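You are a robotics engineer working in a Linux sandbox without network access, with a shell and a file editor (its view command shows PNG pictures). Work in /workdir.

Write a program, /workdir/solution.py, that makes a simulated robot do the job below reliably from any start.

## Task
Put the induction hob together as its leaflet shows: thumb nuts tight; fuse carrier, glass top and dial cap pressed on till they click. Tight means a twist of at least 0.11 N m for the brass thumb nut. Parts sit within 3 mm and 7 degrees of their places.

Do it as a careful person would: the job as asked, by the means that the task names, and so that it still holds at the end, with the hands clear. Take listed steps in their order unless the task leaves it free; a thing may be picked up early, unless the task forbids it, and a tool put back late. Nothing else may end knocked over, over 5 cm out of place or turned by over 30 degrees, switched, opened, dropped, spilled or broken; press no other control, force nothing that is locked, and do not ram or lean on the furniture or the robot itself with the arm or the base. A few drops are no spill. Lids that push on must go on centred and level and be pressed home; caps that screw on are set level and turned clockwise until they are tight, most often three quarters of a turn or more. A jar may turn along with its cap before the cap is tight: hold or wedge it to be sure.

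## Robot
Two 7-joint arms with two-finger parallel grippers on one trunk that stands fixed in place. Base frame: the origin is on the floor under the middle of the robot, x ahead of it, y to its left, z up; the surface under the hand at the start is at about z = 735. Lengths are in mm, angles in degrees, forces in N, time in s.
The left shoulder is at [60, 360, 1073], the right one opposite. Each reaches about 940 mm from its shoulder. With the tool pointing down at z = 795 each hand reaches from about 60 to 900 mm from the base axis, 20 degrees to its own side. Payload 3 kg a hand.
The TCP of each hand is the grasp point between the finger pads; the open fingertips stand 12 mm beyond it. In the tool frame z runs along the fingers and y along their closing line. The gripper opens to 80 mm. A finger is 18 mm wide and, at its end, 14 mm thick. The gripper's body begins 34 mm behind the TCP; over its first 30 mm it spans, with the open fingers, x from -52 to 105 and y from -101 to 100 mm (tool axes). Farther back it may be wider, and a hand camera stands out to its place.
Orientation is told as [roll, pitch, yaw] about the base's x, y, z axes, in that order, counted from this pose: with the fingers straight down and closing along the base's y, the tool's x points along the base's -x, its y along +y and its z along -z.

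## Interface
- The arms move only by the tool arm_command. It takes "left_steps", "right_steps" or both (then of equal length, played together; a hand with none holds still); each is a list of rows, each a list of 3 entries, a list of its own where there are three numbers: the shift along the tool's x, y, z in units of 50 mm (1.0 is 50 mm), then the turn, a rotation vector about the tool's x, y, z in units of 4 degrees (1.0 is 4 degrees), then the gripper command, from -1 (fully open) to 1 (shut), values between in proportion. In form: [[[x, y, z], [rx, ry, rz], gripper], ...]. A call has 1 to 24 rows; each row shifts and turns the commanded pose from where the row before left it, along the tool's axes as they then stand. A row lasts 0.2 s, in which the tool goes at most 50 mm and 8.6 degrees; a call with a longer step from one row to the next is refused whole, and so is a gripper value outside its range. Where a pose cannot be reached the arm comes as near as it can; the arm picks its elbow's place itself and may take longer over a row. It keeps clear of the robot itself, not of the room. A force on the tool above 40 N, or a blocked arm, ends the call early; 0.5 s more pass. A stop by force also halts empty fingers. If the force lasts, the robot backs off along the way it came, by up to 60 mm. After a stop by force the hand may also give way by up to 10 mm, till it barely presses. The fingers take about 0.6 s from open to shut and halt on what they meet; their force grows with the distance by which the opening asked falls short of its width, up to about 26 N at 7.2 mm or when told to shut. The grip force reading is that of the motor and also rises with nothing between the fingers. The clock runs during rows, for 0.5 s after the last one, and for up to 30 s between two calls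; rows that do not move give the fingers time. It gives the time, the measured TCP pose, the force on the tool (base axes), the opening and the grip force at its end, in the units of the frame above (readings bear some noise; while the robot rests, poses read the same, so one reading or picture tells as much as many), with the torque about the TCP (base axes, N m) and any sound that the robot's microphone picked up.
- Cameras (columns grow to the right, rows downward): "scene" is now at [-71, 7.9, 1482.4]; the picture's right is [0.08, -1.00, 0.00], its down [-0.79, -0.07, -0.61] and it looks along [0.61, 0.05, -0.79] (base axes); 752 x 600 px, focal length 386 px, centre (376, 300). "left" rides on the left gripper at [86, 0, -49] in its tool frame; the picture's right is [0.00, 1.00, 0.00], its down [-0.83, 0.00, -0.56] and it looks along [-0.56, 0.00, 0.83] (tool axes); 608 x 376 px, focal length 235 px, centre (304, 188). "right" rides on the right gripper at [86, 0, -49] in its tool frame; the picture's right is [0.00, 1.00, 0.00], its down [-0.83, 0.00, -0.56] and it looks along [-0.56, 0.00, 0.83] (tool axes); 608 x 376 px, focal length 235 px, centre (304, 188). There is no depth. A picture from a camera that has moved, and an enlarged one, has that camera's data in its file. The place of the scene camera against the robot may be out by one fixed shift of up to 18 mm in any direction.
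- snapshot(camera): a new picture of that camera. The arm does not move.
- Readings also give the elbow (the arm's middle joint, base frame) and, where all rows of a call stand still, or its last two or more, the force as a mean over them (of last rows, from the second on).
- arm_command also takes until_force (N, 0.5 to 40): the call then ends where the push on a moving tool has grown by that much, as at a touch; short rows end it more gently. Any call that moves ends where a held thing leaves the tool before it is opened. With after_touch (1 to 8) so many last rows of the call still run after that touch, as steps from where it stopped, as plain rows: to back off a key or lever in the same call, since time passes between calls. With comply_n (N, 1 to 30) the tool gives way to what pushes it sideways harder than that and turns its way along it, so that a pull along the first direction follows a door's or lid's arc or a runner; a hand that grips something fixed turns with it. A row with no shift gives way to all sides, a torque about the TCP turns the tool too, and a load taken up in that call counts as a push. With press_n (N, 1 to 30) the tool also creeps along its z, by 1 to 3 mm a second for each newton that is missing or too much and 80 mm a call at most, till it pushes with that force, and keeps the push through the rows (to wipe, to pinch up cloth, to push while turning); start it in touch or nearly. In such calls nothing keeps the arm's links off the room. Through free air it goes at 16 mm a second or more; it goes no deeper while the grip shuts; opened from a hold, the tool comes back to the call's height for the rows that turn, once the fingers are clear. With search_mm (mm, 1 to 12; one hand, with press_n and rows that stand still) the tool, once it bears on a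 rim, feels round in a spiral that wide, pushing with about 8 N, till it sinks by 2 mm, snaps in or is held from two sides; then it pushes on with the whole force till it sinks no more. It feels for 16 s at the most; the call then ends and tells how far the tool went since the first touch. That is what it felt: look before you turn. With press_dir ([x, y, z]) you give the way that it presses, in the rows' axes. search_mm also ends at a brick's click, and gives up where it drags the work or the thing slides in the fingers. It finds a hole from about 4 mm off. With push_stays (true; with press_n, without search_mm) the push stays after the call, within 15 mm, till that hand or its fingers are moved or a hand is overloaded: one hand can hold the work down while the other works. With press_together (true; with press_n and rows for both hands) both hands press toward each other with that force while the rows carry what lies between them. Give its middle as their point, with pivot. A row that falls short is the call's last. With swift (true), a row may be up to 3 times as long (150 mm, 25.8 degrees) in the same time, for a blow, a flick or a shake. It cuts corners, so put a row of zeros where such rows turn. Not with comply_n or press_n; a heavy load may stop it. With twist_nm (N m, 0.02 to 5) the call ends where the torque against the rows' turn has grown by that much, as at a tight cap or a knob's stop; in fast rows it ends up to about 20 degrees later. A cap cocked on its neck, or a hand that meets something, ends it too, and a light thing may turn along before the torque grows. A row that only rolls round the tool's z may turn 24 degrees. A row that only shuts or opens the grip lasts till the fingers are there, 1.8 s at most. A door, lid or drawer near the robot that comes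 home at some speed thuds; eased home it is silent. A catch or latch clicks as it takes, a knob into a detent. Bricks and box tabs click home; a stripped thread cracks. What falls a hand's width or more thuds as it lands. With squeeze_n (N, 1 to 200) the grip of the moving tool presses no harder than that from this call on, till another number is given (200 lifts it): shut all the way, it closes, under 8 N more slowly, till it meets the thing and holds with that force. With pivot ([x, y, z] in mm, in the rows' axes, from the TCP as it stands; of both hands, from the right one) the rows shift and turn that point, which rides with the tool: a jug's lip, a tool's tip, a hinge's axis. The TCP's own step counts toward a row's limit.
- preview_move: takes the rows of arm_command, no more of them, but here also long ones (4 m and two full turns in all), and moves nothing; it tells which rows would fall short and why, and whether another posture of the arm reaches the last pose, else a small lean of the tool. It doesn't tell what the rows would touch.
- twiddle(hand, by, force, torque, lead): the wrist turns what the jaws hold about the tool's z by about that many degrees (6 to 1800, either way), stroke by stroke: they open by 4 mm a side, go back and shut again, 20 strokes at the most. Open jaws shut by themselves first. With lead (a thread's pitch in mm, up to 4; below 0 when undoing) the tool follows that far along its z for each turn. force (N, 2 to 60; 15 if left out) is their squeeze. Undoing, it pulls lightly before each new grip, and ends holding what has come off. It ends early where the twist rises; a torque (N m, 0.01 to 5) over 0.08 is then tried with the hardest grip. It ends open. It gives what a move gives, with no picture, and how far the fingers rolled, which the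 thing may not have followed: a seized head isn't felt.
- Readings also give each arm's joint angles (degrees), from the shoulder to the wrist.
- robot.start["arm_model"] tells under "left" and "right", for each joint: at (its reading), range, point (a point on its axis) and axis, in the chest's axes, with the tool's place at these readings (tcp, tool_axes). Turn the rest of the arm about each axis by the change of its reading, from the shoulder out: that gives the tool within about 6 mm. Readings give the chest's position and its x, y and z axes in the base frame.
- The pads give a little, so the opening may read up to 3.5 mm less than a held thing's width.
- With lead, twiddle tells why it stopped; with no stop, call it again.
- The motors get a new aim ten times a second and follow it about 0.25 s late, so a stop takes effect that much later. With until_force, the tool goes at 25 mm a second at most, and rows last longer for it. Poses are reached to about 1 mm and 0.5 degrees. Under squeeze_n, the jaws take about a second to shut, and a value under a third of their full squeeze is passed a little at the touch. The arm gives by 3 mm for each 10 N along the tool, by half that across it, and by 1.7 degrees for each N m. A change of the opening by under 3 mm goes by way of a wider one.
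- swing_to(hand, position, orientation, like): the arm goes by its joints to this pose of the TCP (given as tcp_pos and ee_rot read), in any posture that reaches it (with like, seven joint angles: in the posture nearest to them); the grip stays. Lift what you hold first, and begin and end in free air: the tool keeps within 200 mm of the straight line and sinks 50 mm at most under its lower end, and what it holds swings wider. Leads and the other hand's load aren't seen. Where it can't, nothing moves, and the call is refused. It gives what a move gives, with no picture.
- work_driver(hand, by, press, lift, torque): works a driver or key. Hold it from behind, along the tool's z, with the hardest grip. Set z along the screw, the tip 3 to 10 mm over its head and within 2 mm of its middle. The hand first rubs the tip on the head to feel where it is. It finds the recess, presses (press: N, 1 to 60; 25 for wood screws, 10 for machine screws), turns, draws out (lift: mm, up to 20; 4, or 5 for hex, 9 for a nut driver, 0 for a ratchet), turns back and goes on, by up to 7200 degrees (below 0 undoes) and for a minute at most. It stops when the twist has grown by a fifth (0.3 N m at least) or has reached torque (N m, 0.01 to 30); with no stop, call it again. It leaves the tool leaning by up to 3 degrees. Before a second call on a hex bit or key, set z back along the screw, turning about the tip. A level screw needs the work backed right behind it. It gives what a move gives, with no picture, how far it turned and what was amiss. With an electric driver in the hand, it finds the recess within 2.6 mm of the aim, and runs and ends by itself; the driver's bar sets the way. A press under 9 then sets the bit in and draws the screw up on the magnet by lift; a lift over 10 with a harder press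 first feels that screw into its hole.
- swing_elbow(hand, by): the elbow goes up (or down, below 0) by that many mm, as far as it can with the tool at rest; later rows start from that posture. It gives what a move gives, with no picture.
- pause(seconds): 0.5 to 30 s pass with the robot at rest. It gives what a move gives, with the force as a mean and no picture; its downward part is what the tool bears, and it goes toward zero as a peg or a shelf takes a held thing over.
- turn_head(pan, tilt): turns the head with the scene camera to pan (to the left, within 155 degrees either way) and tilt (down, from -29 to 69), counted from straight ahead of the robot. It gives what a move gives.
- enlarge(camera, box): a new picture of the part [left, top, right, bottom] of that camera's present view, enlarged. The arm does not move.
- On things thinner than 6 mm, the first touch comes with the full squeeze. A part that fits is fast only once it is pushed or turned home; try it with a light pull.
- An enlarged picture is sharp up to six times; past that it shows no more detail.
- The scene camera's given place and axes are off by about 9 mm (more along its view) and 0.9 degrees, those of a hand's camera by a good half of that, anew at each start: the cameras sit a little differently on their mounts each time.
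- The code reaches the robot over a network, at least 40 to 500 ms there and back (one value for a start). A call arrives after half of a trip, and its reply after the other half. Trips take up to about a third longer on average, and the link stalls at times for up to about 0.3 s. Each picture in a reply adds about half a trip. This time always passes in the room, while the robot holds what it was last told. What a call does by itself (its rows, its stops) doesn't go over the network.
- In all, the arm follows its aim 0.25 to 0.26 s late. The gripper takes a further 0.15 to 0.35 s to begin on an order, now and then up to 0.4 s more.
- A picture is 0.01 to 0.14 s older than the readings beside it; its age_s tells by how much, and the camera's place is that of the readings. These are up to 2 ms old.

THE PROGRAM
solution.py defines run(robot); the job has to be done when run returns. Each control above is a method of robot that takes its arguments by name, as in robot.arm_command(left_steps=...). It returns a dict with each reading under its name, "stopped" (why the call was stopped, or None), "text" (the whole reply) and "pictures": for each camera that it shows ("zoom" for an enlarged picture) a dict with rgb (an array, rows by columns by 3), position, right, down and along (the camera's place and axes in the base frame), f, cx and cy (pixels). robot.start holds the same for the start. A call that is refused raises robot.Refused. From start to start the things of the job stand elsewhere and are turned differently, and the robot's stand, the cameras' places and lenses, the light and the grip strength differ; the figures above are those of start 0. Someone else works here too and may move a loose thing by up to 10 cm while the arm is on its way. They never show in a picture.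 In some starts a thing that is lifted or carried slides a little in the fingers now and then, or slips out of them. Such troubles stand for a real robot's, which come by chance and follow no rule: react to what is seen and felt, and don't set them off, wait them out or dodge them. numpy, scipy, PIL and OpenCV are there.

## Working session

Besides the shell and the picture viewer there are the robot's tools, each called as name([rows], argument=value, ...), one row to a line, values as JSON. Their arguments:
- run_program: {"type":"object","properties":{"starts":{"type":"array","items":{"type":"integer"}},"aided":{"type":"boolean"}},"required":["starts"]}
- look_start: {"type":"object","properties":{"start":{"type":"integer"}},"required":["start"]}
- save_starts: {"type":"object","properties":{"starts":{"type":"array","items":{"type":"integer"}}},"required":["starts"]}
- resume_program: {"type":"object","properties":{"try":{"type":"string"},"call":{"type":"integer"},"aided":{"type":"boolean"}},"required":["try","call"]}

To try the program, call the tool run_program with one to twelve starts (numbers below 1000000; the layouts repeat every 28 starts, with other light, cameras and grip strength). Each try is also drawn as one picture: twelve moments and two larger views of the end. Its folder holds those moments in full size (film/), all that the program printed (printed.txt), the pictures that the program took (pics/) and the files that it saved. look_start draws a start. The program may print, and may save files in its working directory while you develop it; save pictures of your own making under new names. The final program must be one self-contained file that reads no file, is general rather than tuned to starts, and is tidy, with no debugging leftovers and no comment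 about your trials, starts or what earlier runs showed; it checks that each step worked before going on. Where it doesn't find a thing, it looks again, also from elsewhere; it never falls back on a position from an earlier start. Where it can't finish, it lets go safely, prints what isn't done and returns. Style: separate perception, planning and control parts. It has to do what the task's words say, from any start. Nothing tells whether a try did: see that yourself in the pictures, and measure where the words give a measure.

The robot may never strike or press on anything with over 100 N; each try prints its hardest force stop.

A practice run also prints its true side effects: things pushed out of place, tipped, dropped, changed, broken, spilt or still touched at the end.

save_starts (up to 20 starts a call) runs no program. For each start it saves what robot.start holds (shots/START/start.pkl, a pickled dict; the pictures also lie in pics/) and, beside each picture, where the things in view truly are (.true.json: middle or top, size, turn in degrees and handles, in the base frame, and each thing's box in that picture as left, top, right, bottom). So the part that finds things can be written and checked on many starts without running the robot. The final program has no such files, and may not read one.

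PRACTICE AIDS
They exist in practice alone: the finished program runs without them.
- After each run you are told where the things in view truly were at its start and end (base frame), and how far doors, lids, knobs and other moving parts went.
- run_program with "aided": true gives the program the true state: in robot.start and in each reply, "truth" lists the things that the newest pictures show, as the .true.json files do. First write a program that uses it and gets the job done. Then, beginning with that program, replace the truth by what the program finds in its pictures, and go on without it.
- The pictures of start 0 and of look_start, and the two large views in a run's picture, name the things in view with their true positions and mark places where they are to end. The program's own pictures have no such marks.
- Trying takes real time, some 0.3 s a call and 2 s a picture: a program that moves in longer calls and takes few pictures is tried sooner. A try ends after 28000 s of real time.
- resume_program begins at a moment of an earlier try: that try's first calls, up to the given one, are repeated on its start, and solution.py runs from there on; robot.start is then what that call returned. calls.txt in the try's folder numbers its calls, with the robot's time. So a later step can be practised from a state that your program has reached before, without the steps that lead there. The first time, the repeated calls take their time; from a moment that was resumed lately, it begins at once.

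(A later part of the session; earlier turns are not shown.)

```bash
cd /workdir; cat src/c_models.py src/g_relief.py
```

```text
COIL_AT = np.array([-28.0, 0.0])
EARS = (25.0, 180.0, -70.0)
STUDS = [COIL_AT + 92 * heading(angle)[:2] for angle in EARS]


def base_solids():
    wall = dict(tone="dark", bevel=0.8)
    solids = [box(-146, 146, -108, 108, 4, 7, **wall),
              box(-146, 146, -108, -105, 7, 44, **wall), box(143, 146, -105, 105, 7, 44, **wall),
              box(-146, 56.8, 105, 108, 7, 44, **wall), box(83.2, 146, 105, 108, 7, 44, **wall),
              box(56.8, 83.2, 105, 108, 7, 16, **wall),
              box(-146, -143, -105, -90.2, 7, 44, **wall), box(-146, -143, -19.8, 105, 7, 44, **wall),
              box(-146, -143, -90.2, -19.8, 7, 11.5, **wall),
              rod(0, 0, 60, 0, 4, "dark"), rod(45, -35, 1.2, 8.5, 22, "metal"), rod(45, -35, 6, 7, 8.5, "dark"),
              disc(45, -35, 48, 19, "dark"), disc(45, -35, 45.4, 19, "dark")]
    for x, y in STUDS:
        solids += [rod(x, y, 6.2, 7, 38, "dark"), rod(x, y, 2, 38, 52, "white", 1.0)]
    for y in (-72, 60):
        solids += [box(108, 134, y - 5, y + 5, 7, 44, "dark"), rod(121, y, 2.1, 44, 52, "white", 1.5)]
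    for x in (-11, 101):
        solids += [box(x - 5, x + 5, -44, -26, 7, 25.5, "dark"), rod(x, -35, 2.1, 25.5, 33.5, "white", 1.5)]
    for x in (-44, -92):
        solids.append(rod(x, 6, 2.1, 7, 16.5, "white", 1.5))
    for x, y, pin in ((-119, 35, True), (19, 91, True), (19, 35, False), (-119, 91, False)):
        solids += [rod(x, y, 4.5, 7, 12, "dark")] + [rod(x, y, 2.1, 12, 19.3, "white", 1.5)] * pin
    return solids


def rotor_solids():
    solids = [rod(0, 0, 15, 0, 16, "grey"), disc(0, 0, 2.3, 16)]
    for k, side in itertools.product(range(7), (1, -1)):
        frame = pose_of((0, 0, 4.5), turn("z", k * 360 / 7) @ turn("x", 25) @ turn("z", 11 * side))
        solids.append(box(14, 42.5, -7 * side, 1.4 * side, -0.5, 0.5, "grey", 0, frame))
    return solids


def bracket_solids():
    return [box(-63, 63, -10, 10, 0, 4, "dark"), rod(0, 0, 17, 0, 12, "dark", 1.2), disc(0, 0, 13, 12.2, "white"),
            disc(-56, 0, 2.5, 4), disc(56, 0, 2.5, 4)]


def guide_solids():
    return [box(-36, 36, -9, 9, 0, 3, "white"), box(-36, 36, 5, 9, 3, 27, "white"),
            disc(-24, -2, 2.5, 3), disc(24, -2, 2.5, 3)]


def main_board_solids():
    return [box(-75, 75, -35, 35, 0, 2, "yellow", 0), box(-32.5, 1, -22.5, -5, 2, 23.2, "dark", 1.2),
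            box(17.2, 51, 15.7, 28.2, 2, 19.5, "dark", 1.2), box(-61.7, -43.5, -20, -4, 2, 16, "wood", 1.0),
            rod(-38, -28, 4, 2, 13, "dark"), rod(-3.6, 19.6, 11.5, 2, 9.2, "copper", 4),
            box(-58.5, -21.5, 12.4, 15.5, 2, 9, "white"), box(-58.5, -21.5, 28.5, 31.6, 2, 9, "white"),
            box(-58.5, -55.5, 15.5, 28.5, 2, 9, "white"), box(-24.5, -21.5, 15.5, 28.5, 2, 9, "white"),
            disc(69, 28, 3.1, 2), disc(-69, -28, 3.1, 2), disc(16, -12, 2.4, 2), disc(56, -12, 2.4, 2)]


def fuse_solids():
    return [box(-15, 15, -6, 6, 0, 19, "red", 0.8), patch(-10, 10, -2, 2, 19.2, "white")]


def sink_solids():
    solids = [box(-28, 28, -17, 17, 6, 11, "metal"), rod(-20, 0, 1.8, 0, 6, "metal"), rod(20, 0, 1.8, 0, 6, "metal")]
    return solids + [box(x - 1.15, x + 1.15, -17, 17, 11, 27, "metal") for x in np.linspace(-26.9, 26.9, 8)]


def grille_solids():
    return [box(-1.9, 1.9, -34.6, 34.6, 0, 24, "grey")] + [
        box(1.9 * sx, 6 * sx, 30 * sy, 40 * sy, 0, 24, "grey", 0.8) for sx in (1, -1) for sy in (1, -1)]


def inlet_solids():
    return [box(-16.6, 16.6, -11.5, 4.5, 0, 20, "grey", 0.8), box(-12.7, 12.7, 4.5, 8.3, 0, 20, "grey"),
            box(-16.6, 16.6, 8.3, 11.5, 0, 20, "grey", 0.8),
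            box(-7.4, -6.6, -8.2, -3.2, 20, 21.5, "brass", 0), box(6.6, 7.4, -8.2, -3.2, 20, 21.5, "brass", 0)]


def coil_solids():
    solids = [rod(0, 0, 78, 0, 8, "dark", 0.5), disc(0, 0, 74.8, 8, "copper"),
              rod(0, 0, 17, 8, 17, "dark"), disc(0, 0, 7.5, 17)]
    for angle in EARS:
        solids += [box(76, 101, -8, 8, 0, 4, "dark", frame=flat_pose(0, 0, 0, angle)),
                   disc(*92 * heading(angle)[:2], 2.4, 4)]
    return solids + [box(17, 75, -6.3, 6.3, 8, 8.3, "dark", 0, flat_pose(0, 0, 0, 60 * k)) for k in range(6)]


def sensor_solids():
    return [rod(0, 0, 11, 9, 16.6, "white"), rod(0, 0, 7, 0, 9, "white"), disc(0, 0, 7, 16.9, "metal")]


def nut_solids():
    return [rod(0, 0, 9, 0, 12, "brass"), disc(0, 0, 2.3, 12)]


def key_board_solids():
    return [box(-17, 17, -85, 85, 0, 2, "green", 0), box(-8, 8, -18, 2, 2, 13, "white", 0.8),
            box(-8, 8, -50, -34, 2, 13, "metal"), rod(0, -42, 3, 13, 34.5, "metal", 1.5),
            disc(0, 60, 3, 2), disc(0, -72, 3, 2), disc(0, 44, 1.7, 2), disc(0, 16, 1.7, 2)]


def display_solids():
    return [box(-9.8, 9.8, -18.8, 18.8, 5.8, 18, "white", 0.3), patch(-9.5, 9.5, -18.5, 18.5, 18, "red"),
            rod(0, -14, 1.2, 0, 5.8, "metal"), rod(0, 14, 1.2, 0, 5.8, "metal")]


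def glass_solids():
    return [box(-156.2, 156.2, -118.1, 118.1, 0, 30.5, "grey", 0.5), patch(-143, 143, -105, 105, 30.5, "glass"),
            disc(121, -42, 4.7, 30.5), patch(110, 132, 10.5, 48.7, 30.5, "red"), disc(-28, 0, 82.6, 30.5, "glass")]


def shaft_solids():
    """As much of the dial's shaft as stands out of the glass."""
    return [rod(0, 0, 3, 0, 10.7, "metal", 1.5)]


def cap_solids():
    return [rod(0, 0, 16.2, 0, 14.6, "metal", 0.3), rod(0, 0, 14.5, 14.6, 16.2, "metal")]


def rack_solids():
    return [box(-95, 95, -25, 25, 0, 10, "wood", 0.6), disc(54.5, 0, 7.5, 10), disc(-1, -14, 1.8, 10), disc(-1, 14, 1.8, 10)]


def rest_solids():
    return [box(x - 10, x + 10, -122, 122, 0, 28, "wood") for x in (-80, 80)] + [box(-70, 70, -14, 14, 0, 9, "wood")]


def leaflet_solids():
    """The leaning sheet and its foot; x runs along the lower edge and y to the back."""
    return [box(-210, 210, -1, 1, 0, 298, "print", 0, pose_of((0, -95.5, 0), turn("x", -28))),
            box(-210, 210, -90, 96.5, 0, 2, "white", 0)]


def column_solids():
    """The robot's arm up to its shoulder."""
    return [rod(0, 0, 100, 0, 420, "white")]


def ring_solids():
    """The ring printed on the glass: an edge with no other near it."""
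    return [rod(-28, 0, 82.6, 30.1, 30.5, "glass")]


def gripper_solids(opening):
    """The hand in its tool frame: body, cable box, camera and its arm, then the two fingers."""
    solids = [box(-21, 21, -102, 102, -112, -35, "white"), box(-53, -21, -17, 17, -82, -43, "dark"),
              box(-17, 17, -20, 20, -31, 0, "dark", frame=pose_of((86, 0, -54), turn("y", -34))),
              box(20, 85, -8, 8, -100, -68, "dark")]
    for side in (1, -1):
        inner = side * opening / 2
        slant = pose_of((0, inner + side * 10.5, -6.5), turn("x", side * 31))
        solids += [box(-9, 9, inner, inner + side * 14, -6.5, 11.7, "dark"),
                   box(-10, 10, -4, 4, -22, 0, "white", frame=slant),
                   box(-10.5, 10.5, inner + side * 10, inner + side * 27, -35, -23, "white")]
    return solids


SHAPES = {name: Shape(build(), step) for name, build, step in (
    ("base", base_solids, 3.0), ("rotor", rotor_solids, 2.0), ("bracket", bracket_solids, 2.0),
    ("guide", guide_solids, 1.6), ("main board", main_board_solids, 2.0), ("fuse", fuse_solids, 1.0),
    ("sink", sink_solids, 2.0), ("grille", grille_solids, 1.5), ("inlet", inlet_solids, 1.0),
    ("coil", coil_solids, 3.0), ("sensor", sensor_solids, 1.0), ("nut", nut_solids, 0.8),
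    ("key board", key_board_solids, 2.0), ("display", display_solids, 1.2), ("glass", glass_solids, 4.0),
    ("shaft", shaft_solids, 0.6), ("cap", cap_solids, 1.2), ("rack", rack_solids, 3.0),
    ("rest", rest_solids, 4.0), ("leaflet", leaflet_solids, 8.0), ("column", column_solids, 30.0),
    ("ring", ring_solids, 4.0))}

# The least turn about its upright axis that leaves a thing as it was; 0 for round things.
SYMMETRY = {"rotor": 360 / 7, "bracket": 180, "fuse": 180, "sink": 180, "grille": 180, "display": 180, "rest": 180,
            "sensor": 0, "nut": 0, "shaft": 0, "cap": 0}


@functools.lru_cache(maxsize=None)
def hand_shape(opening):
    return Shape(gripper_solids(opening)[4:], 2.0)


@functools.lru_cache(maxsize=None)
def hand_points(opening):
    """Points over the hand: dense on the fingers, sparse on the rest."""
    clouds = [np.vstack([solid.corners, solid.edges(step)[0], solid.skin(step)[0]])
              for solid in gripper_solids(opening) for step in [3.0 if solid.half.max() < 15 else 7.0]]
    points = np.vstack(clouds)
    return points[points[:, 2] > -100]


class Relief:
    """A height map of the table and all that stands on it, with copies grown by the safety margins.

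    What lies round the table is not known: the hands stay high there, and never pass its far edge.
    Cover is the height up to which things not yet seen may stand on it.
    """
    MARGINS = (1, 3, 6, 14)
    OVERHANG = 160

    def __init__(self, table, bodies, cover=0.0):
        self.table, self.bodies = table, list(bodies)
        half = table.half + self.OVERHANG + 20
        self.to_cells = pose_of((*half, 0)) @ inverse(table.pose)
        self.tenths = np.full(np.int32(2 * half), 20000, np.int16)
        self._fill(table.outline(200, far=-5), table.z + max(cover, 110))
        self._fill(table.outline(self.OVERHANG, far=-5), table.z + cover)
        for top, points in sorted((prism for body in bodies for prism in self._prisms(body)), key=lambda p: p[0]):
            self._fill(points, top)
        self._grown = {0: self.tenths}

    @staticmethod
    def _prisms(body):
        for solid in body.shape.bulk:
            corners = apply(body.pose, solid.corners)
            if np.ptp(corners[:, 2]) < 60 or solid.round:
                yield corners[:, 2].max(), corners
            else:
                points = body.cloud
                yield from ((z + 8, points[points[:, 2] > z - 8]) for z in np.arange(corners[:, 2].min(), corners[:, 2].max(), 8))

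    def _fill(self, points, top):
        fill(self.tenths, apply(self.to_cells, points)[:, 1::-1], round(10 * (top - self.table.z)))

    def height(self, points, margin):
        if margin not in self._grown:
            kernel = cv2.getStructuringElement(cv2.MORPH_ELLIPSE if margin < 8 else cv2.MORPH_RECT, (2 * margin + 1,) * 2)
            self._grown[margin] = cv2.dilate(self.tenths, kernel)
        cells = np.clip(np.round(apply(self.to_cells, points)[..., :2]).astype(int), 0, np.subtract(self.tenths.shape, 1))
        return self.table.z + self._grown[margin][cells[..., 0], cells[..., 1]] / 10

    def headroom(self, points, margin):
        return float((points[:, 2] - self.height(points, margin)).min())

    def room(self, points, below=0.5):
        """The widest margin that the points keep to all sides; 0 where they would touch."""
        kept = 0
        for margin in self.MARGINS:
            if self.headroom(points, margin) < below:
                break
            kept = margin
        return kept


def arm_points(tool, posture):
    """Points on the underside of the wrist and the forearm."""
    flange = apply(tool, (0, 0, -150))
    centres = np.vstack([flange, np.linspace(apply(tool, (0, 0, -207)), posture.wrist, 2),
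                         np.linspace(posture.wrist, posture.elbow, 6)[1:]])
    ball = np.array([heading(a) * np.cos(dip) - np.sin(dip) * UP for a in range(0, 360, 30) for dip in (0, 0.8)] + [-UP])
    return (centres[:, None] + 62 * ball).reshape(-1, 3)


@dataclass
class Stance:
    """A hand at a pose that it reaches without touching anything, and what that costs in risk."""
    tool: np.ndarray
    posture: Posture
    cost: float


def stance(reach, tool, opening, relief):
    """Judges a pose of a hand; None where it is not possible."""
    if reach.span(tool[:3, 3]) > 915 or any(distance(tool, bar) < 50 and angle_between(tool, bar) < 25 for bar in reach.barred):
        return None
    room = relief.room(apply(tool, hand_points(round(opening))))
    posture = reach.solve(tool) if room else None
    if posture is None or posture.slack < 2 or relief.headroom(arm_points(tool, posture), 14) < 0:
        return None
    return Stance(tool, posture, posture.strain + 2.0 / room + max(0.0, 340 - reach.span(tool[:3, 3])) / 30)


def arms_apart(one, other):
    lines = [np.vstack([np.linspace(s.tool[:3, 3], s.posture.wrist, 4), np.linspace(s.posture.wrist, s.posture.elbow, 6)])
             for s in (one, other)]
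    return np.linalg.norm(lines[0][:, None] - lines[1], axis=-1).min() > 190


CRADLE_OPENING = 50
RIMS = {"glass": 30.5, "base": 44.0}


def cradle(half, corner, rotation, height):
    """The tool's pose, in a box's frame, at which its open pads straddle a corner down to that height."""
    pads = sorted((np.array(list(itertools.product((-9, 9), (side * CRADLE_OPENING / 2,), (-6.5, 11.5)))) @ rotation.T
                   for side in (1, -1)), key=lambda pad: -corner[0] * pad[:, 0].mean())
    x, y = (corner[k] * (half[k] - (corner[k] * pads[k][:, k]).min()) for k in (0, 1))
    tips = [pads[k][(corner[k] * pads[k][:, k] + 0.01 * pads[k][:, 2]).argmin(), 2] for k in (0, 1)]
    return pose_of((x, y, height - np.mean(tips)), rotation)


def plan_cradles(reaches, kind, poses, relief):
    """The cheapest two grips, at opposite corners, that hold the glass or the base at all the poses: (cost, grips) or None."""
    half, rim = SHAPES[kind].high, RIMS[kind]

    def options(reach, corner):
        corners = [apply(pose, np.multiply(corner + (0,), half)) for pose in poses]
        farthest = int(np.argmax([reach.span(point) for point in corners]))
        if reach.span(corners[farthest]) > 895:
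            return None
        outward = bearing(corners[farthest] - reach.shoulder) - yaw_of(poses[farthest])
        inward = bearing(corner) + 180
        found = []
        ways = (outward, outward + wrap(inward - outward) / 2)
        for depth, camera, lean, towards in itertools.product((20, 11.5), (0, 180), (0, 9, 18, 27), ways):
            cost = lean / 25 + camera / 120 + (20 - depth) / 10
            if any(option[0] < cost + 0.4 for option in found):
                continue
            off = np.radians(towards - inward)
            if (lean == 0 and towards != outward) or lean * abs(np.sin(off)) > 15 or lean * np.cos(off) < -7:
                continue
            leaning = turn("z", towards) @ turn("y", -lean) @ turn("z", -towards)
            grip = cradle(half, corner, leaning @ turn("z", inward + camera) @ TOOL_DOWN, rim - depth)
            stances = []
            for pose in poses:
                stances.append(stance(reach, shifted(pose @ grip, -6 * pose[:3, :3] @ heading(inward)), CRADLE_OPENING, relief))
                if stances[-1] is None or reach.solve(pose @ grip) is None:
                    break
            else:
                if np.ptp([s.posture.joints[6] for s in stances]) < 170:
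                    found.append((max(s.cost for s in stances) + cost, grip, stances))
        return min(found, key=lambda option: option[0], default=None)

    plans = []
    for corner in itertools.product((1, -1), repeat=2):
        left = options(reaches[0], corner)
        right = left and options(reaches[1], (-corner[0], -corner[1]))
        if right and all(map(arms_apart, left[2], right[2])):
            plans.append((left[0] + right[0], (left[1], right[1])))
    return min(plans, key=lambda plan: plan[0], default=None)
```

```bash
cd /workdir; cat src/h_plan.py; cat dev/harness.py dev/t6.py
```

```text
@dataclass(eq=False)
class Grip:
    """A tool pose in the frame of the thing that it holds.

    A thin thing may be met askew: the fingers turn it into line as they shut.
    """
    tool: np.ndarray
    handle: Handle
    skew: float = 0.0
    cost: float = 0.0

    @property
    def lean(self):
        return round(180 - tilt_of(self.tool))

    @property
    def entry(self):
        """The tool's pose before the fingers shut."""
        middle = pose_of((self.handle.x, self.handle.y, 0))
        return middle @ flat_pose(0, 0, 0, self.skew) @ inverse(middle) @ self.tool

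    def opening(self, margin, skewed=True):
        skew = np.radians(abs(self.skew) * skewed)
        return min(80.0, self.handle.width / np.cos(skew) + 28 * np.tan(skew) + 2 * margin)


PAD = np.array([(x, 0, z) for x in spaced(-9, 9, 1) for z in spaced(-6.5, 11.7, 1)])


@functools.lru_cache(maxsize=None)
def grips_of(kind):
    """All grips on a thing's handles, with the tool leaning about its closing line; the best first."""
    found = []
    for rank, handle in enumerate(HANDLES[kind]):
        bearings = range(0, 360, 30) if handle.closing is None else (handle.closing, handle.closing + 180)
        skews = (0, 22, -22, 44, -44) if handle.width < 5 and kind != "base" else (0,)
        for closing, lean, skew in itertools.product(bearings, (0, 10, -10, 19, -19, 28, -28, 38, 47), skews):
            rotation = turn("z", closing - 90) @ turn("y", lean) @ TOOL_DOWN
            pad = PAD @ rotation.T
            height = handle.tips - pad[:, 2].min() + 0.5
            middle = pad[pad[:, 2] + height < handle.top].mean(0)
            cost = 0.25 * rank + abs(lean) / (30 if handle.closing is not None else 18) + abs(skew) / 15
            grip = Grip(pose_of((handle.x - middle[0], handle.y - middle[1], height), rotation), handle, skew, cost)
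            if SHAPES[kind].gap(apply(grip.entry, hand_points(round(grip.opening(2))))).min() > 0:
                found.append(grip)
    return sorted(found, key=lambda grip: grip.cost)


def holds_of(reaches, kind, lean=90):
    """Each arm with each grip on a thing, the best grips first."""
    return [(reach, grip) for grip in grips_of(kind) if grip.lean <= lean for reach in reaches]


def taking(reach, grip, pose, relief):
    """The cost of taking a thing, and the opening to come with; None where it is not possible."""
    for margin, cost in ((6, 0), (3, 0.4)):
        found = stance(reach, pose @ grip.entry, grip.opening(margin), relief)
        if found:
            return found.cost + cost, grip.opening(margin)
    return None


def setting(reach, grip, goals, relief):
    """The cost of setting a thing down at the easiest of the goals, and that goal; None where it is not possible."""
    options = []
    for goal in goals:
        found = stance(reach, raised(goal, grip.handle.short) @ grip.tool, grip.opening(2, False), relief)
        if found:
            middle, eye = apply(goal, (grip.handle.x, grip.handle.y, grip.handle.tips)), apply(found.tool, CAMERA_IN_TOOL[:3, 3])
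            blind = relief.headroom(np.linspace(middle, eye + 20 * UP, 60)[5:], 1) < 0
            options.append((found.cost + 0.8 * blind, goal))
    return min(options, key=lambda option: option[0], default=None)


def can_take(holds, pose, relief):
    return any(taking(reach, grip, pose, relief) for reach, grip in holds)


@dataclass
class Carry:
    """One hand takes a thing with one grip and sets it down at a goal."""
    reach: Reach
    grip: Grip
    goal: np.ndarray
    cost: float


def plan_carry(holds, pose, goals, relief, later=None):
    """The cheapest carry from a pose (None for a thing in hand) to one of the goals; later is the relief there."""
    best = None
    for reach, grip in holds:
        if best and grip.cost + 0.4 > best.cost:
            break
        taken = (0.0,) if pose is None else taking(reach, grip, pose, relief)
        there = taken and setting(reach, grip, goals, later or relief)
        if there and (best is None or grip.cost + taken[0] + there[0] < best.cost):
            best = Carry(reach, grip, there[1], grip.cost + taken[0] + there[0])
    return best


def onward(holds, goals, relief):
    """The best of the holds with which a thing can be set down at one of the goals."""
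    return list(itertools.islice((hold for hold in holds if setting(*hold, goals, relief)), 30))


def slides():
    """Ways in which a load may have slid between the pads."""
    return [pose_of((x, 0, z), turn("y", tilt)) for x, z, tilt in
            ((0, 0, 0), (0, 5, 0), (0, 0, 12), (0, 0, -12), (5, 2, 0), (-5, 2, 0), (0, 4, 25), (0, 4, -25))]


def misses():
    """Offsets with which to try a seat, should the part not go in where it was seen."""
    return [0 * UP] * 2 + [heading(angle) for angle in range(45, 360, 90)]


def plan_press(reaches, body, relief, present=None):
    """An arm and a pose at which its shut fingers touch the top of a thing; None if there is none."""
    handle = HANDLES[body.kind][0]
    point, options = apply(body.pose, (handle.x, handle.y, handle.top)), []
    for reach, roll, lean in itertools.product(reaches, range(0, 360, 30), (0, 12, 24)):
        outward = bearing(point - reach.shoulder)
        rotation = turn("z", outward) @ turn("y", -lean) @ turn("z", yaw_of(body.pose) + roll - outward) @ TOOL_DOWN
        tips = np.array(list(itertools.product((-9, 9), (-14, 14), (11.7,)))) @ rotation.T
        tool = pose_of(point - tips[tips[:, 2] < tips[:, 2].min() + 1].mean(0), rotation)
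        found = stance(reach, raised(tool, 3), 0, relief)
        if found:
            away = 0 if present is None else distance(tool, present) / 200 + angle_between(tool, present) / 200
            options.append((found.cost + lean / 10 + away, reach, tool))
    return min(options, key=lambda option: option[0])[1:] if options else None


def free_poses(hull, relief, yaws, price):
    """Poses on the table at which a hull has room, with unlike ones first by their price and their room."""
    table = relief.table
    spots = table.grid(12, 20)
    clear = cv2.distanceTransform(np.uint8(relief.tenths <= 0), cv2.DIST_L2, 5)
    hull = hull[ConvexHull(hull[:, :2]).vertices] * (1, 1, 0)
    rim = np.linspace(hull, np.roll(hull, 1, 0), 1 + 48 // len(hull), endpoint=False).reshape(-1, 3)
    foot = np.vstack([rim, 0.8 * rim, 0.6 * rim, 0.35 * rim[::2], 0 * rim[:1]])
    rooms = []
    for yaw in yaws:
        points = spots[:, None] + foot @ turn("z", yaw).T
        cells = np.clip(np.round(apply(relief.to_cells, points)[..., :2]).astype(int), 0, np.subtract(clear.shape, 1))
        rooms.append(np.minimum(clear[cells[..., 0], cells[..., 1]], 2 * table.inset(points)).min(1))
    rooms = np.array(rooms)
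    costs = np.where(rooms > 8, 30 / np.maximum(rooms, 1) + price(spots), np.inf)
    given = [[] for _ in yaws]
    for row, column in zip(*np.unravel_index(np.argsort(costs, axis=None), costs.shape)):
        if costs[row, column] == np.inf:
            return
        if all(np.linalg.norm(spots[column] - other) > 35 for other in given[row]):
            given[row].append(spots[column])
            yield flat_pose(*spots[column], yaws[row])


def spans_of(reaches, spots):
    return np.array([np.linalg.norm((spots - reach.shoulder)[:, :2], axis=1) for reach in reaches])


def plan_staging(kind, holds, pose, relief, later, onward, attitude=np.eye(3)):
    """A carry to a free place on the table from where one of the onward holds can take the thing."""
    if pose is not None:
        holds = list(itertools.islice((hold for hold in holds if taking(*hold, pose, relief)), 10))

    def price(spots):
        spans = [spans_of({reach for reach, _ in group}, spots).min(0) for group in (holds, onward)]
        return sum(np.maximum(np.abs(span - 560) - 140, 0) / 60 for span in spans) + 40 / later.table.inset(spots).clip(1)

    lying, carries = pose_of((0, 0, -(SHAPES[kind].hull @ attitude[2]).min()), attitude), []
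    yaws = range(0, 360, 90 if SYMMETRY.get(kind) == 0 and attitude[2, 2] == 1 else 30)
    places = free_poses(apply(lying, SHAPES[kind].hull), later, yaws, price) if holds and onward else ()
    for count, place in enumerate(itertools.islice(places, 400)):
        goal = place @ lying
        carry = plan_carry(holds, pose, [goal], relief, later)
        after = carry and plan_carry(onward, goal, [goal], later)
        if after:
            carries.append((carry.cost + after.cost + count / 60, carry))
        if len(carries) > 7:
            break
    return min(carries, key=lambda item: item[0], default=(0, None))[1]


@functools.lru_cache(maxsize=None)
def clamping_faces(kind, axis):
    """Where the pads can bear when they close along one of a part's axes.

    Gives a frame with its y along that axis, a grid across it, and for each pair of faces their two heights
    and a map: 1 where both bear, and far below 0 where something stands in the way.
    """
    shape, frame, pairs = SHAPES[kind], np.roll(np.eye(3), axis - 1, 0), []
    grid = np.stack(np.meshgrid(*(np.arange(v.min() - 28, v.max() + 28, 0.5) for v in (shape.hull @ frame).T[::2]), indexing="ij"), -1)

    def gap(height):
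        return shape.gap(np.insert(grid, 1, height, -1) @ frame.T)

    for low, high in {(round(c[:, axis].min(), 1), round(c[:, axis].max(), 1)) for c in (shape.hull, shape.bulk[0].corners)}:
        if high - low < 74:
            in_way = np.min([gap(y) for y in (low - 2, low - 8, high + 2, high + 8)], 0) < 1.5
            pairs.append((low, high, (np.maximum(gap(low + 0.25), gap(high - 0.25)) < 0) - 1000 * in_way))
    return frame, grid, pairs


@functools.lru_cache(maxsize=None)
def turning_grips(kind, before, after):
    """Grips on a part that keep the hand off the table whichever of two of its directions points up."""
    shape, ups, found = SHAPES[kind], np.array([before, after]), []
    for axis in np.flatnonzero(np.abs(ups).max(0) < 0.15):
        frame, grid, pairs = clamping_faces(kind, axis)
        spots = grid[32:-32:3, 32:-32:3].reshape(-1, 2)
        for (low, high, face), side, angle in itertools.product(pairs, (0, 180), range(0, 360, 5)):
            rotation, hand = frame @ turn("y", angle) @ turn("z", side), hand_points(round(high - low + 6))
            places = np.insert(spots, 1, (low + high) / 2, 1) @ frame.T
            sunk = (hand @ rotation.T @ ups.T - 0.04 * np.abs(hand[:, :1])).min(0) - (shape.hull @ ups.T).min(0)
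            clear = np.all(places @ ups.T + sunk > 1.2, 1) & np.all(ups @ rotation[:, 2] < -0.4)
            cells = np.round((spots[clear, None] + (PAD @ rotation.T @ frame)[:, ::2] - grid[0, 0]) / 0.5).astype(int)
            shares = face[cells[..., 0], cells[..., 1]].sum(1) / np.clip((face > 0).sum() / 4, 1, 250)
            if shares.max(initial=0) > 0.25:
                best = (np.minimum(shares, 1) - np.linalg.norm(places[clear] - shape.centre, axis=1) / 100).argmax()
                tool, cost = pose_of(places[clear][best], rotation), 0.5 / min(shares[best], 1) + 2 + (ups @ rotation[:, 2]).sum()
                if shares[best] > 0.2 and shape.gap(apply(tool, hand)).min() > 1:
                    found.append(Grip(tool, Handle(0, 0, shape.centre[2], shape.high[2], high - low), 0, cost))
    return sorted(found, key=lambda grip: grip.cost)


@functools.lru_cache(maxsize=None)
def turnings(kind, before, goes):
    """The first goes that set a tipped part upright within so many: the grips for each, and the attitude to let go in.

    The part may be let go while it still leans, if it then falls the right way.
    """
    found = []
    for after in resting_ups(kind):
        angle = np.degrees(np.arccos(np.clip(np.dot(unit(before), unit(after)), -1, 1)))
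        if 20 < angle < 125 and (after[2] > 0.75 or (goes > 1 and turnings(kind, after, goes - 1))):
            axis = unit(np.cross(after, before))
            for share in (0, 0.3, 0.5, 0.7):
                short = share * min(steadiness(kind, after, np.cross(unit(after), axis)), angle)
                up = from_rotvec(np.radians(short) * axis) @ unit(after)
                grips = turning_grips(kind, before, tuple(up.round(3)))
                found += [(grips[0].cost + short / 40 + share, grips, attitude_of(up))] if grips else []
    return [option[1:] for option in sorted(found, key=lambda option: option[0])]


def plan_righting(reaches, body, relief):
    """A carry that turns a tipped part nearer to upright, or else brings it to where that can be done."""
    def holds(grips):
        return [(reach, grip) for grip in grips for reach in reaches]

    up = nearest_up(body.kind, body.pose)
    options = next(filter(None, (turnings(body.kind, up, goes) for goes in (1, 2, 3))), [])
    plans = [(holds(grips), holds(grips), attitude) for grips, attitude in options]
    plans += [(holds(turning_grips(body.kind, up, up)), holds(grips), attitude_of(unit(up))) for grips, _ in options[:2]]
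    return next(filter(None, (plan_staging(body.kind, now, body.pose, relief, relief, then, attitude)
                              for now, then, attitude in plans)), None)


def plan_stand(reaches, base, glass, relief):
    """A free place on the table to which both hands can carry the base, and where glass and cap can be put on."""
    seats = {seat.kind: seat for seat in LEAFLET}
    caps, bare = holds_of(reaches, "cap", 0)[:8], Relief(relief.table, [body for body in relief.bodies if body.kind != "glass"])
    corners = np.array([(1, 1, 0), (1, -1, 0), (-1, 1, 0), (-1, -1, 0)]) * SHAPES["glass"].high

    def price(spots):
        spans = spans_of(reaches, spots)
        return (np.maximum(spans - 600, 0).sum(0) / 60 + np.maximum(420 - spans, 0).sum(0) / 40
                + np.linalg.norm((spots - glass[:3, 3])[:, :2], axis=1) / 300)

    def within_reach(goal):
        left, right = spans_of(reaches, apply(goal, corners))
        return np.maximum(left, right[::-1]).min() < 880

    plans = []
    yaws = yaw_of(glass) + np.array([0, -15, 15, -30, 30, -45, 45, -65, 65, -90, 90])
    for count, goal in enumerate(filter(within_reach, free_poses(SHAPES["glass"].hull, relief, yaws, price))):
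        on_top = goal @ seats["glass"].pose
        first = plan_cradles(reaches, "base", [base, goal], relief)
        second = first and plan_cradles(reaches, "glass", [glass, on_top], bare)
        if second and plan_carry(caps, None, seats["cap"].poses(on_top @ SHAFT_ON_GLASS), relief):
            plans.append((first[0] + second[0] + count / 40 + abs(wrap(yaw_of(goal) - yaw_of(glass))) / 60, goal))
        if len(plans) > 5 or count > (20 if plans else 80):
            break
    return min(plans, key=lambda plan: plan[0], default=(0, None))[1]


def glass_on_rest(rest, shift, relief):
    """The pose of the glass when it is set down that far along its rest; one end may come to lie on the base."""
    half, bars = SHAPES["glass"].high, SHAPES["rest"].high
    corners = np.array([(1, 1, 0), (1, -1, 0), (-1, -1, 0), (-1, 1, 0)]) * (half - 1)
    rim = np.linspace(corners, np.roll(corners, 1, 0), 200).reshape(-1, 3)
    hinge = rest @ pose_of((-np.sign(shift) * bars[0], 0, bars[2]))
    for tilt in np.arange(0, 6, 0.2):
        pose = hinge @ pose_of(rotation=turn("y", -np.sign(shift) * tilt)) @ inverse(hinge) @ rest @ pose_of((shift, 0, bars[2]))
        if relief.headroom(apply(pose, rim), 0) > -0.8:
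            return pose
    return None


def plan_view(reach, point, far, relief, present, facing=None, slant=0.0, lowest=0.0):
    """A stance from which the hand's camera, about that far away, has the point in the middle of its view."""
    outward, options = bearing(point - reach.shoulder), []
    for back, roll, lean in itertools.product((0, 14, 28, 42), range(0, 360, 30), (14, 24, 34)):
        sight = turn("z", outward) @ turn("y", -back)
        rotation = sight @ turn("z", roll) @ turn("y", lean) @ TOOL_DOWN
        tool = pose_of(point + far * sight[:, 2] - rotation @ CAMERA_IN_TOOL[:3, 3], rotation)
        turned = abs(wrap(roll - facing)) / 25 if facing is not None else angle_between(tool, present) / 150
        options.append((abs(back - slant) / 12 + (34 - lean) / 40 + turned, raised(tool, max(0.0, lowest - tool[2, 3]))))
    best = None
    for cost, tool in sorted(options, key=lambda option: option[0]):
        if best and cost > best.cost:
            break
        eye = apply(tool, CAMERA_IN_TOOL[:3, 3])
        if relief.headroom(apply(tool, hand_points(80)), 14) < 25:
            continue
        found = stance(reach, tool, 80, relief)
        if found and found.posture.slack > 6:
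            found.cost += cost + 3 * any(b.hides(point[None], eye)[0] for b in relief.bodies if b.shape.radius > 150)
            best = found if best is None or found.cost < best.cost else best
    return best


def plan_route(reach, start, joints, goal, points, relief, level=False):
    """Up, round the shoulder and down again, as low as the points that ride with the tool allow.

    Gives the poses, the posture over the goal, and whether the arm can follow the poses between.
    """
    floors = [relief.headroom(apply(pose, points), 14) for pose in (start, goal)]
    if distance(start, goal) < 60 and angle_between(start, goal) < 20 and min(floors) > 8:
        return [goal], reach.solve(goal), True
    for height in np.arange(min(start[2, 3], goal[2, 3]), relief.table.z + 460, 12):
        first, last = (raised(pose, max(0.0, height - pose[2, 3])) for pose in (start, goal))
        posture = reach.solve(last) if min(relief.headroom(apply(p, points), 14) for p in (first, last)) > 14 else None
        if posture is None:
            continue
        arc = reach.arc(first, joints, last, posture.joints, level)
        if all(relief.headroom(apply(pose, points), 14) > 14 for pose in arc):
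            postures = [(pose, reach.solve(pose)) for pose in arc[::2]]
            if all(relief.headroom(arm_points(*pair), 14) > 0 for pair in postures if pair[1]):
                return [first, *arc, goal], posture, all(pair[1] for pair in postures)
    return None

import json, time, traceback
NAMES={'hob base':'base','hob fan rotor':'rotor','hob fan bracket':'bracket','air guide':'guide','hob main board':'main board','hob heat sink':'sink','mains inlet':'inlet','vent grille':'grille','hob coil':'coil','green key board':'key board','display module':'display','red fuse carrier':'fuse','brass thumb nut':'nut','hob glass top':'glass','hob dial cap':'cap','heat sensor':'sensor','hob parts rack':'rack','glass rest':'rest'}
def lines(o): return [l[:230] for l in o['text'].split('\n') if not l.startswith(('left_','right_','clock','chest','head','left joints','right joints','stopped','picture')) and l.strip()]
def show(pose): return ' '.join(f'{v:.1f}' for v in np.r_[pose[:3,3],Rotation.from_matrix(pose[:3,:3]).as_euler('xyz',degrees=True)])
class DEV: seen={}; rec=None; n=0; truth=[]; clock=0; log=None; t0=time.process_time(); trials=[]; crew=None; job=None
def log(*a):
    DEV.log=DEV.log or open('log.txt','w'); print(f'[{DEV.n} {DEV.clock:.0f}s]',*a,file=DEV.log,flush=True)
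def record(name,k,o):
    DEV.rec=DEV.rec or open('replies.jsonl','w')
    r={a:b for a,b in o.items() if a not in('pictures','truth')}; r['pictures']={c:{a:b for a,b in p.items() if a!='rgb'} for c,p in o.get('pictures',{}).items()}; r['n']=DEV.n
    print(json.dumps([name,k,r],default=lambda v:np.asarray(v).tolist()),file=DEV.rec,flush=True)
_recognise=recognise
def recognise(wanted,*a,**k):
    r=_recognise(wanted,*a,**k); log('  recognise',wanted[0] if len(wanted)==1 else '',len(a[0]),'views:',', '.join(f'{b.kind} {m:.2f} @{b.centre[0]:.0f},{b.centre[1]:.0f}' for b,m in r.items())); return r
_call=Link.call
def _logged(self,name,**k):
    DEV.n+=1
    try: o=_call(self,name,**k)
    except Trouble as t: log('  refused',t); raise
    DEV.clock=o.get('clock',DEV.clock)
    if o.get('truth'):
        DEV.truth=o['truth']
        for t in o['truth']: DEV.seen[(t['name'],tuple(t['centre']))]=t
    record(name,k,o)
    if name not in('snapshot','enlarge'):
        opts={a:b for a,b in k.items() if 'steps' not in a and a not in('like','orientation','position','hand')}; L=[l for l in lines(o) if 'ran' not in l[:5]]
        sides=[s for s in('left','right') if s+'_steps' in k or k.get('hand')==s]; st=o['stopped'] or ''
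        if 'changed by as much' in st: st='TOUCH'
        if opts or L or st or name!='arm_command' or len(sides)>1: log('  .',name[:5],*opts.items(),*[f"{s[0]} z {o[s+'_tcp_pos'][2]} F {o[s+'_force']} w {o[s+'_gripper_width']}" for s in sides],st[:230],*L)
    return o
Link.call=_logged
def overlay(pic,body,others):
    im=((pic.rgb[...,::-1]/255.)**.7*255).astype('uint8'); m=EdgeMatch(body,pic,others,1.0)
    if len(m.pixels):
        for q,o in zip(m.pixels,m.misses(.7)[1]>.14): cv2.circle(im,(int(q[0]*16),int(q[1]*16)),10,(255,255,0) if o else (255,0,255),-1,cv2.LINE_AA,4)
    return im
_trial=Scene.trial
def _logtrial(self,body,pose,pictures,*a,**k):
    r=_trial(self,body,pose,pictures,*a,**k); DEV.trials.append((r,pictures)); return r
Scene.trial=_logtrial
def _fitlog(tag,scene,body,pose,extra):
    if not DEV.trials: return
    pictures=DEV.trials[0][1]; ims=[overlay(p,Body(body.kind,pose),[b for b in scene.bodies if b is not body]) for p in pictures[-2:]]
    cv2.imwrite(f'f{DEV.n:04d}_{body.kind[:5].replace(" ","")}.jpg',np.hstack([cv2.resize(i,(608,376)) for i in ims]),[1,80])
    log('  '+tag,body.kind,'/'.join(f'{r[0]:.2f}' for r,_ in DEV.trials),extra); DEV.trials=[]
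_refit=Scene.refit
def _logrefit(self,body,pictures,*a,**k):
    before=body.pose; DEV.trials=[]; ok=_refit(self,body,pictures,*a,**k); pose=body.pose if ok else max(DEV.trials,key=lambda t:t[0][0])[0][1]
    _fitlog('fit' if ok else 'FIT-FAIL',self,body,pose,'d '+show(inverse(before)@pose)); return ok
Scene.refit=_logrefit
_see=Handler.see_load
def _logsee(self,hand,*a):
    before=hand.hold; DEV.trials=[]; body=hand.load
    try: return _see(self,hand,*a)
    finally: _fitlog('held',self.scene,body,body.pose,'d '+show(inverse(before)@hand.hold)+f' w {hand.opening}')
Handler.see_load=_logsee
def traced(cls,name,before=None,after=None):
    f=getattr(cls,name); static=isinstance(cls.__dict__[name],staticmethod)
    def g(*a,**k):
        if before: log(name,before(*a))
        r=f(*a,**k)
        if after: log(name,'->',after(r,*a))
        return r
    setattr(cls,name,staticmethod(g) if static else g)
traced(Handler,'grasp',lambda s,h,b,g,o:f'{b.kind} {h.side} lean {g.lean} skew {g.skew} handle {g.handle.width} open {o:.0f} {truth_vs(b)}')
traced(Handler,'set_down',lambda s,h,g:f'{h.load.kind} {show(g)}')
traced(Handler,'lower',None,lambda r,s,h,seat,tool:f'{r} {h.tool[2,3]-tool[2,3]:.1f} of {seat.entry} xy {np.round((h.tool-tool)[:2,3],1)}')
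traced(Handler,'set_upright',lambda s,b:f'{b.kind} {show(b.pose)}')
traced(Pair,'take',lambda s,b,g:f'PAIR {b.kind} {show(b.pose)} to {show(g)}')
traced(Handler,'error',None,lambda r,s,b,seat,*h:f'{b.kind} {r[0]:.1f} mm {r[1]:.1f} deg {truth_vs(b)}')
traced(Handler,'press',lambda s,b,f,*a:f'{b.kind} {f}')
traced(Finder,'find_again',lambda s,b,n:f'{b.kind} {n.round()}',lambda r,s,b,n:f'{show(b.pose)} {truth_vs(b)}')
_init=Trouble.__init__
def _loginit(self,*a):
    _init(self,*a); log('TROUBLE',*a,'@',' '.join(f'{f.name}:{f.lineno}' for f in traceback.extract_stack()[-7:-1] if f.name not in('g','__init__')))
Trouble.__init__=_loginit
def truth_vs(body):
    T=[t for t in DEV.truth if NAMES.get(t['name'])==body.kind]
    if not T: return ''
    t=min(T,key=lambda t:np.linalg.norm(np.subtract(t['centre'],body.centre))); return f"vs truth {np.round(body.centre-t['centre'],1)} yaw {wrap(yaw_of(body.pose)-t['yaw'],SYMMETRY.get(body.kind,360) or 1):.1f} tilt {t['tilt']}"
def save_state(crew,name,job=None):
    sc=crew.scene; json.dump(dict(n=DEV.n,table=[sc.table.pose.tolist(),sc.table.half.tolist()],bodies=[(b.kind,b.pose.tolist(),sc.bodies.index(sc.parents[b]) if b in sc.parents else None) for b in sc.bodies],truth=list(DEV.seen.values()),
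      parts=[(LEAFLET.index(s),sc.bodies.index(b)) for s,b in job.parts.items()] if job else [],start={k:crew.link.robot.start[k] for k in('arm_model','chest position')},
      hands=[(h.mount.offset.tolist(),h.bias.tolist(),h.asked,h.mount.table) for h in crew.hands]),open(f's_{name}.json','w'),default=lambda v:np.asarray(v).tolist()); log('STATE',name)
def load_state(robot,path):
    d=json.load(open(path)); crew=Crew.__new__(Crew); robot.start.update(d['start']) if 'arm_model' not in robot.start else None
    crew.link=Link(robot); crew.hands=[Hand(crew.link,s) for s in('left','right')]; crew.reaches=[h.reach for h in crew.hands]; crew._relief=None,None
    crew.scene=sc=Scene(Table(*map(np.array,d['table']))); sc.bodies=[Body(k,np.array(p)) for k,p,_ in d['bodies']]
    sc.parents={b:sc.bodies[r[2]] for b,r in zip(sc.bodies,d['bodies']) if r[2] is not None}; crew.surveyed=True; DEV.n=d['n']
    for h,(m,b,a,t) in zip(crew.hands,d['hands']): h.mount.offset,h.bias,h.asked,h.mount.table=np.array(m),np.array(b),a,None if t is None else np.array(t,np.float32)
    job=Job(crew); job.parts={LEAFLET[s]:sc.bodies[b] for s,b in d['parts']}; return crew,job

traced(Job,'shift_glass',lambda s,x:f'{x}')
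traced(Job,'clear_away',lambda s,b:f'{b.kind} {apply(inverse(s.rest.pose),b.centre).round()}')
traced(Job,'clear_round_glass',None,lambda r,s:(save_state(s.crew,'clear',s),s.scene.missing())[1])
traced(Job,'raise_base',None,lambda r,s:save_state(s.crew,'base',s))
traced(Job,'lower_base',None,lambda r,s:save_state(s.crew,'stand',s))
traced(Job,'close',None,lambda r,s,seat:save_state(s.crew,'glass',s))
traced(Job,'mount',None,lambda r,s,seat:save_state(s.crew,f'{LEAFLET.index(seat):02d}{seat.kind[:4]}',s))
def run(robot):
    crew=Crew(robot); record('start',{},robot.start)
    try:
        Survey(crew).run(); sc=crew.scene; save_state(crew,'survey')
        log('missing',sc.missing(),'table',sc.table.z,sc.first('base').pose[2,3],[show(h.mount.offset) for h in crew.hands],'cpu',time.process_time()-DEV.t0)
        job=Job(crew); job.TRIES=3; skip=set(); und=job.undone; job.undone=lambda:[s for s in und() if s not in skip]
        while True:
            try: job.run(); break
            except Trouble:
                step=job.next_step(); log('GIVE UP',step[0].__name__,step[1:] and step[1].kind); job.back_off(); job.empty_hands()
                if step[0]==job.mount: skip.add(step[1])
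                elif step[0]==job.clear_round_glass and job.shifts: job.shifts=[]
                else: break
        for h in crew.hands: crew.park(h)
        log('END undone',[s.kind for s in und()])
    except Exception: log(traceback.format_exc()[-900:])
    log('cpu',time.process_time()-DEV.t0)
```

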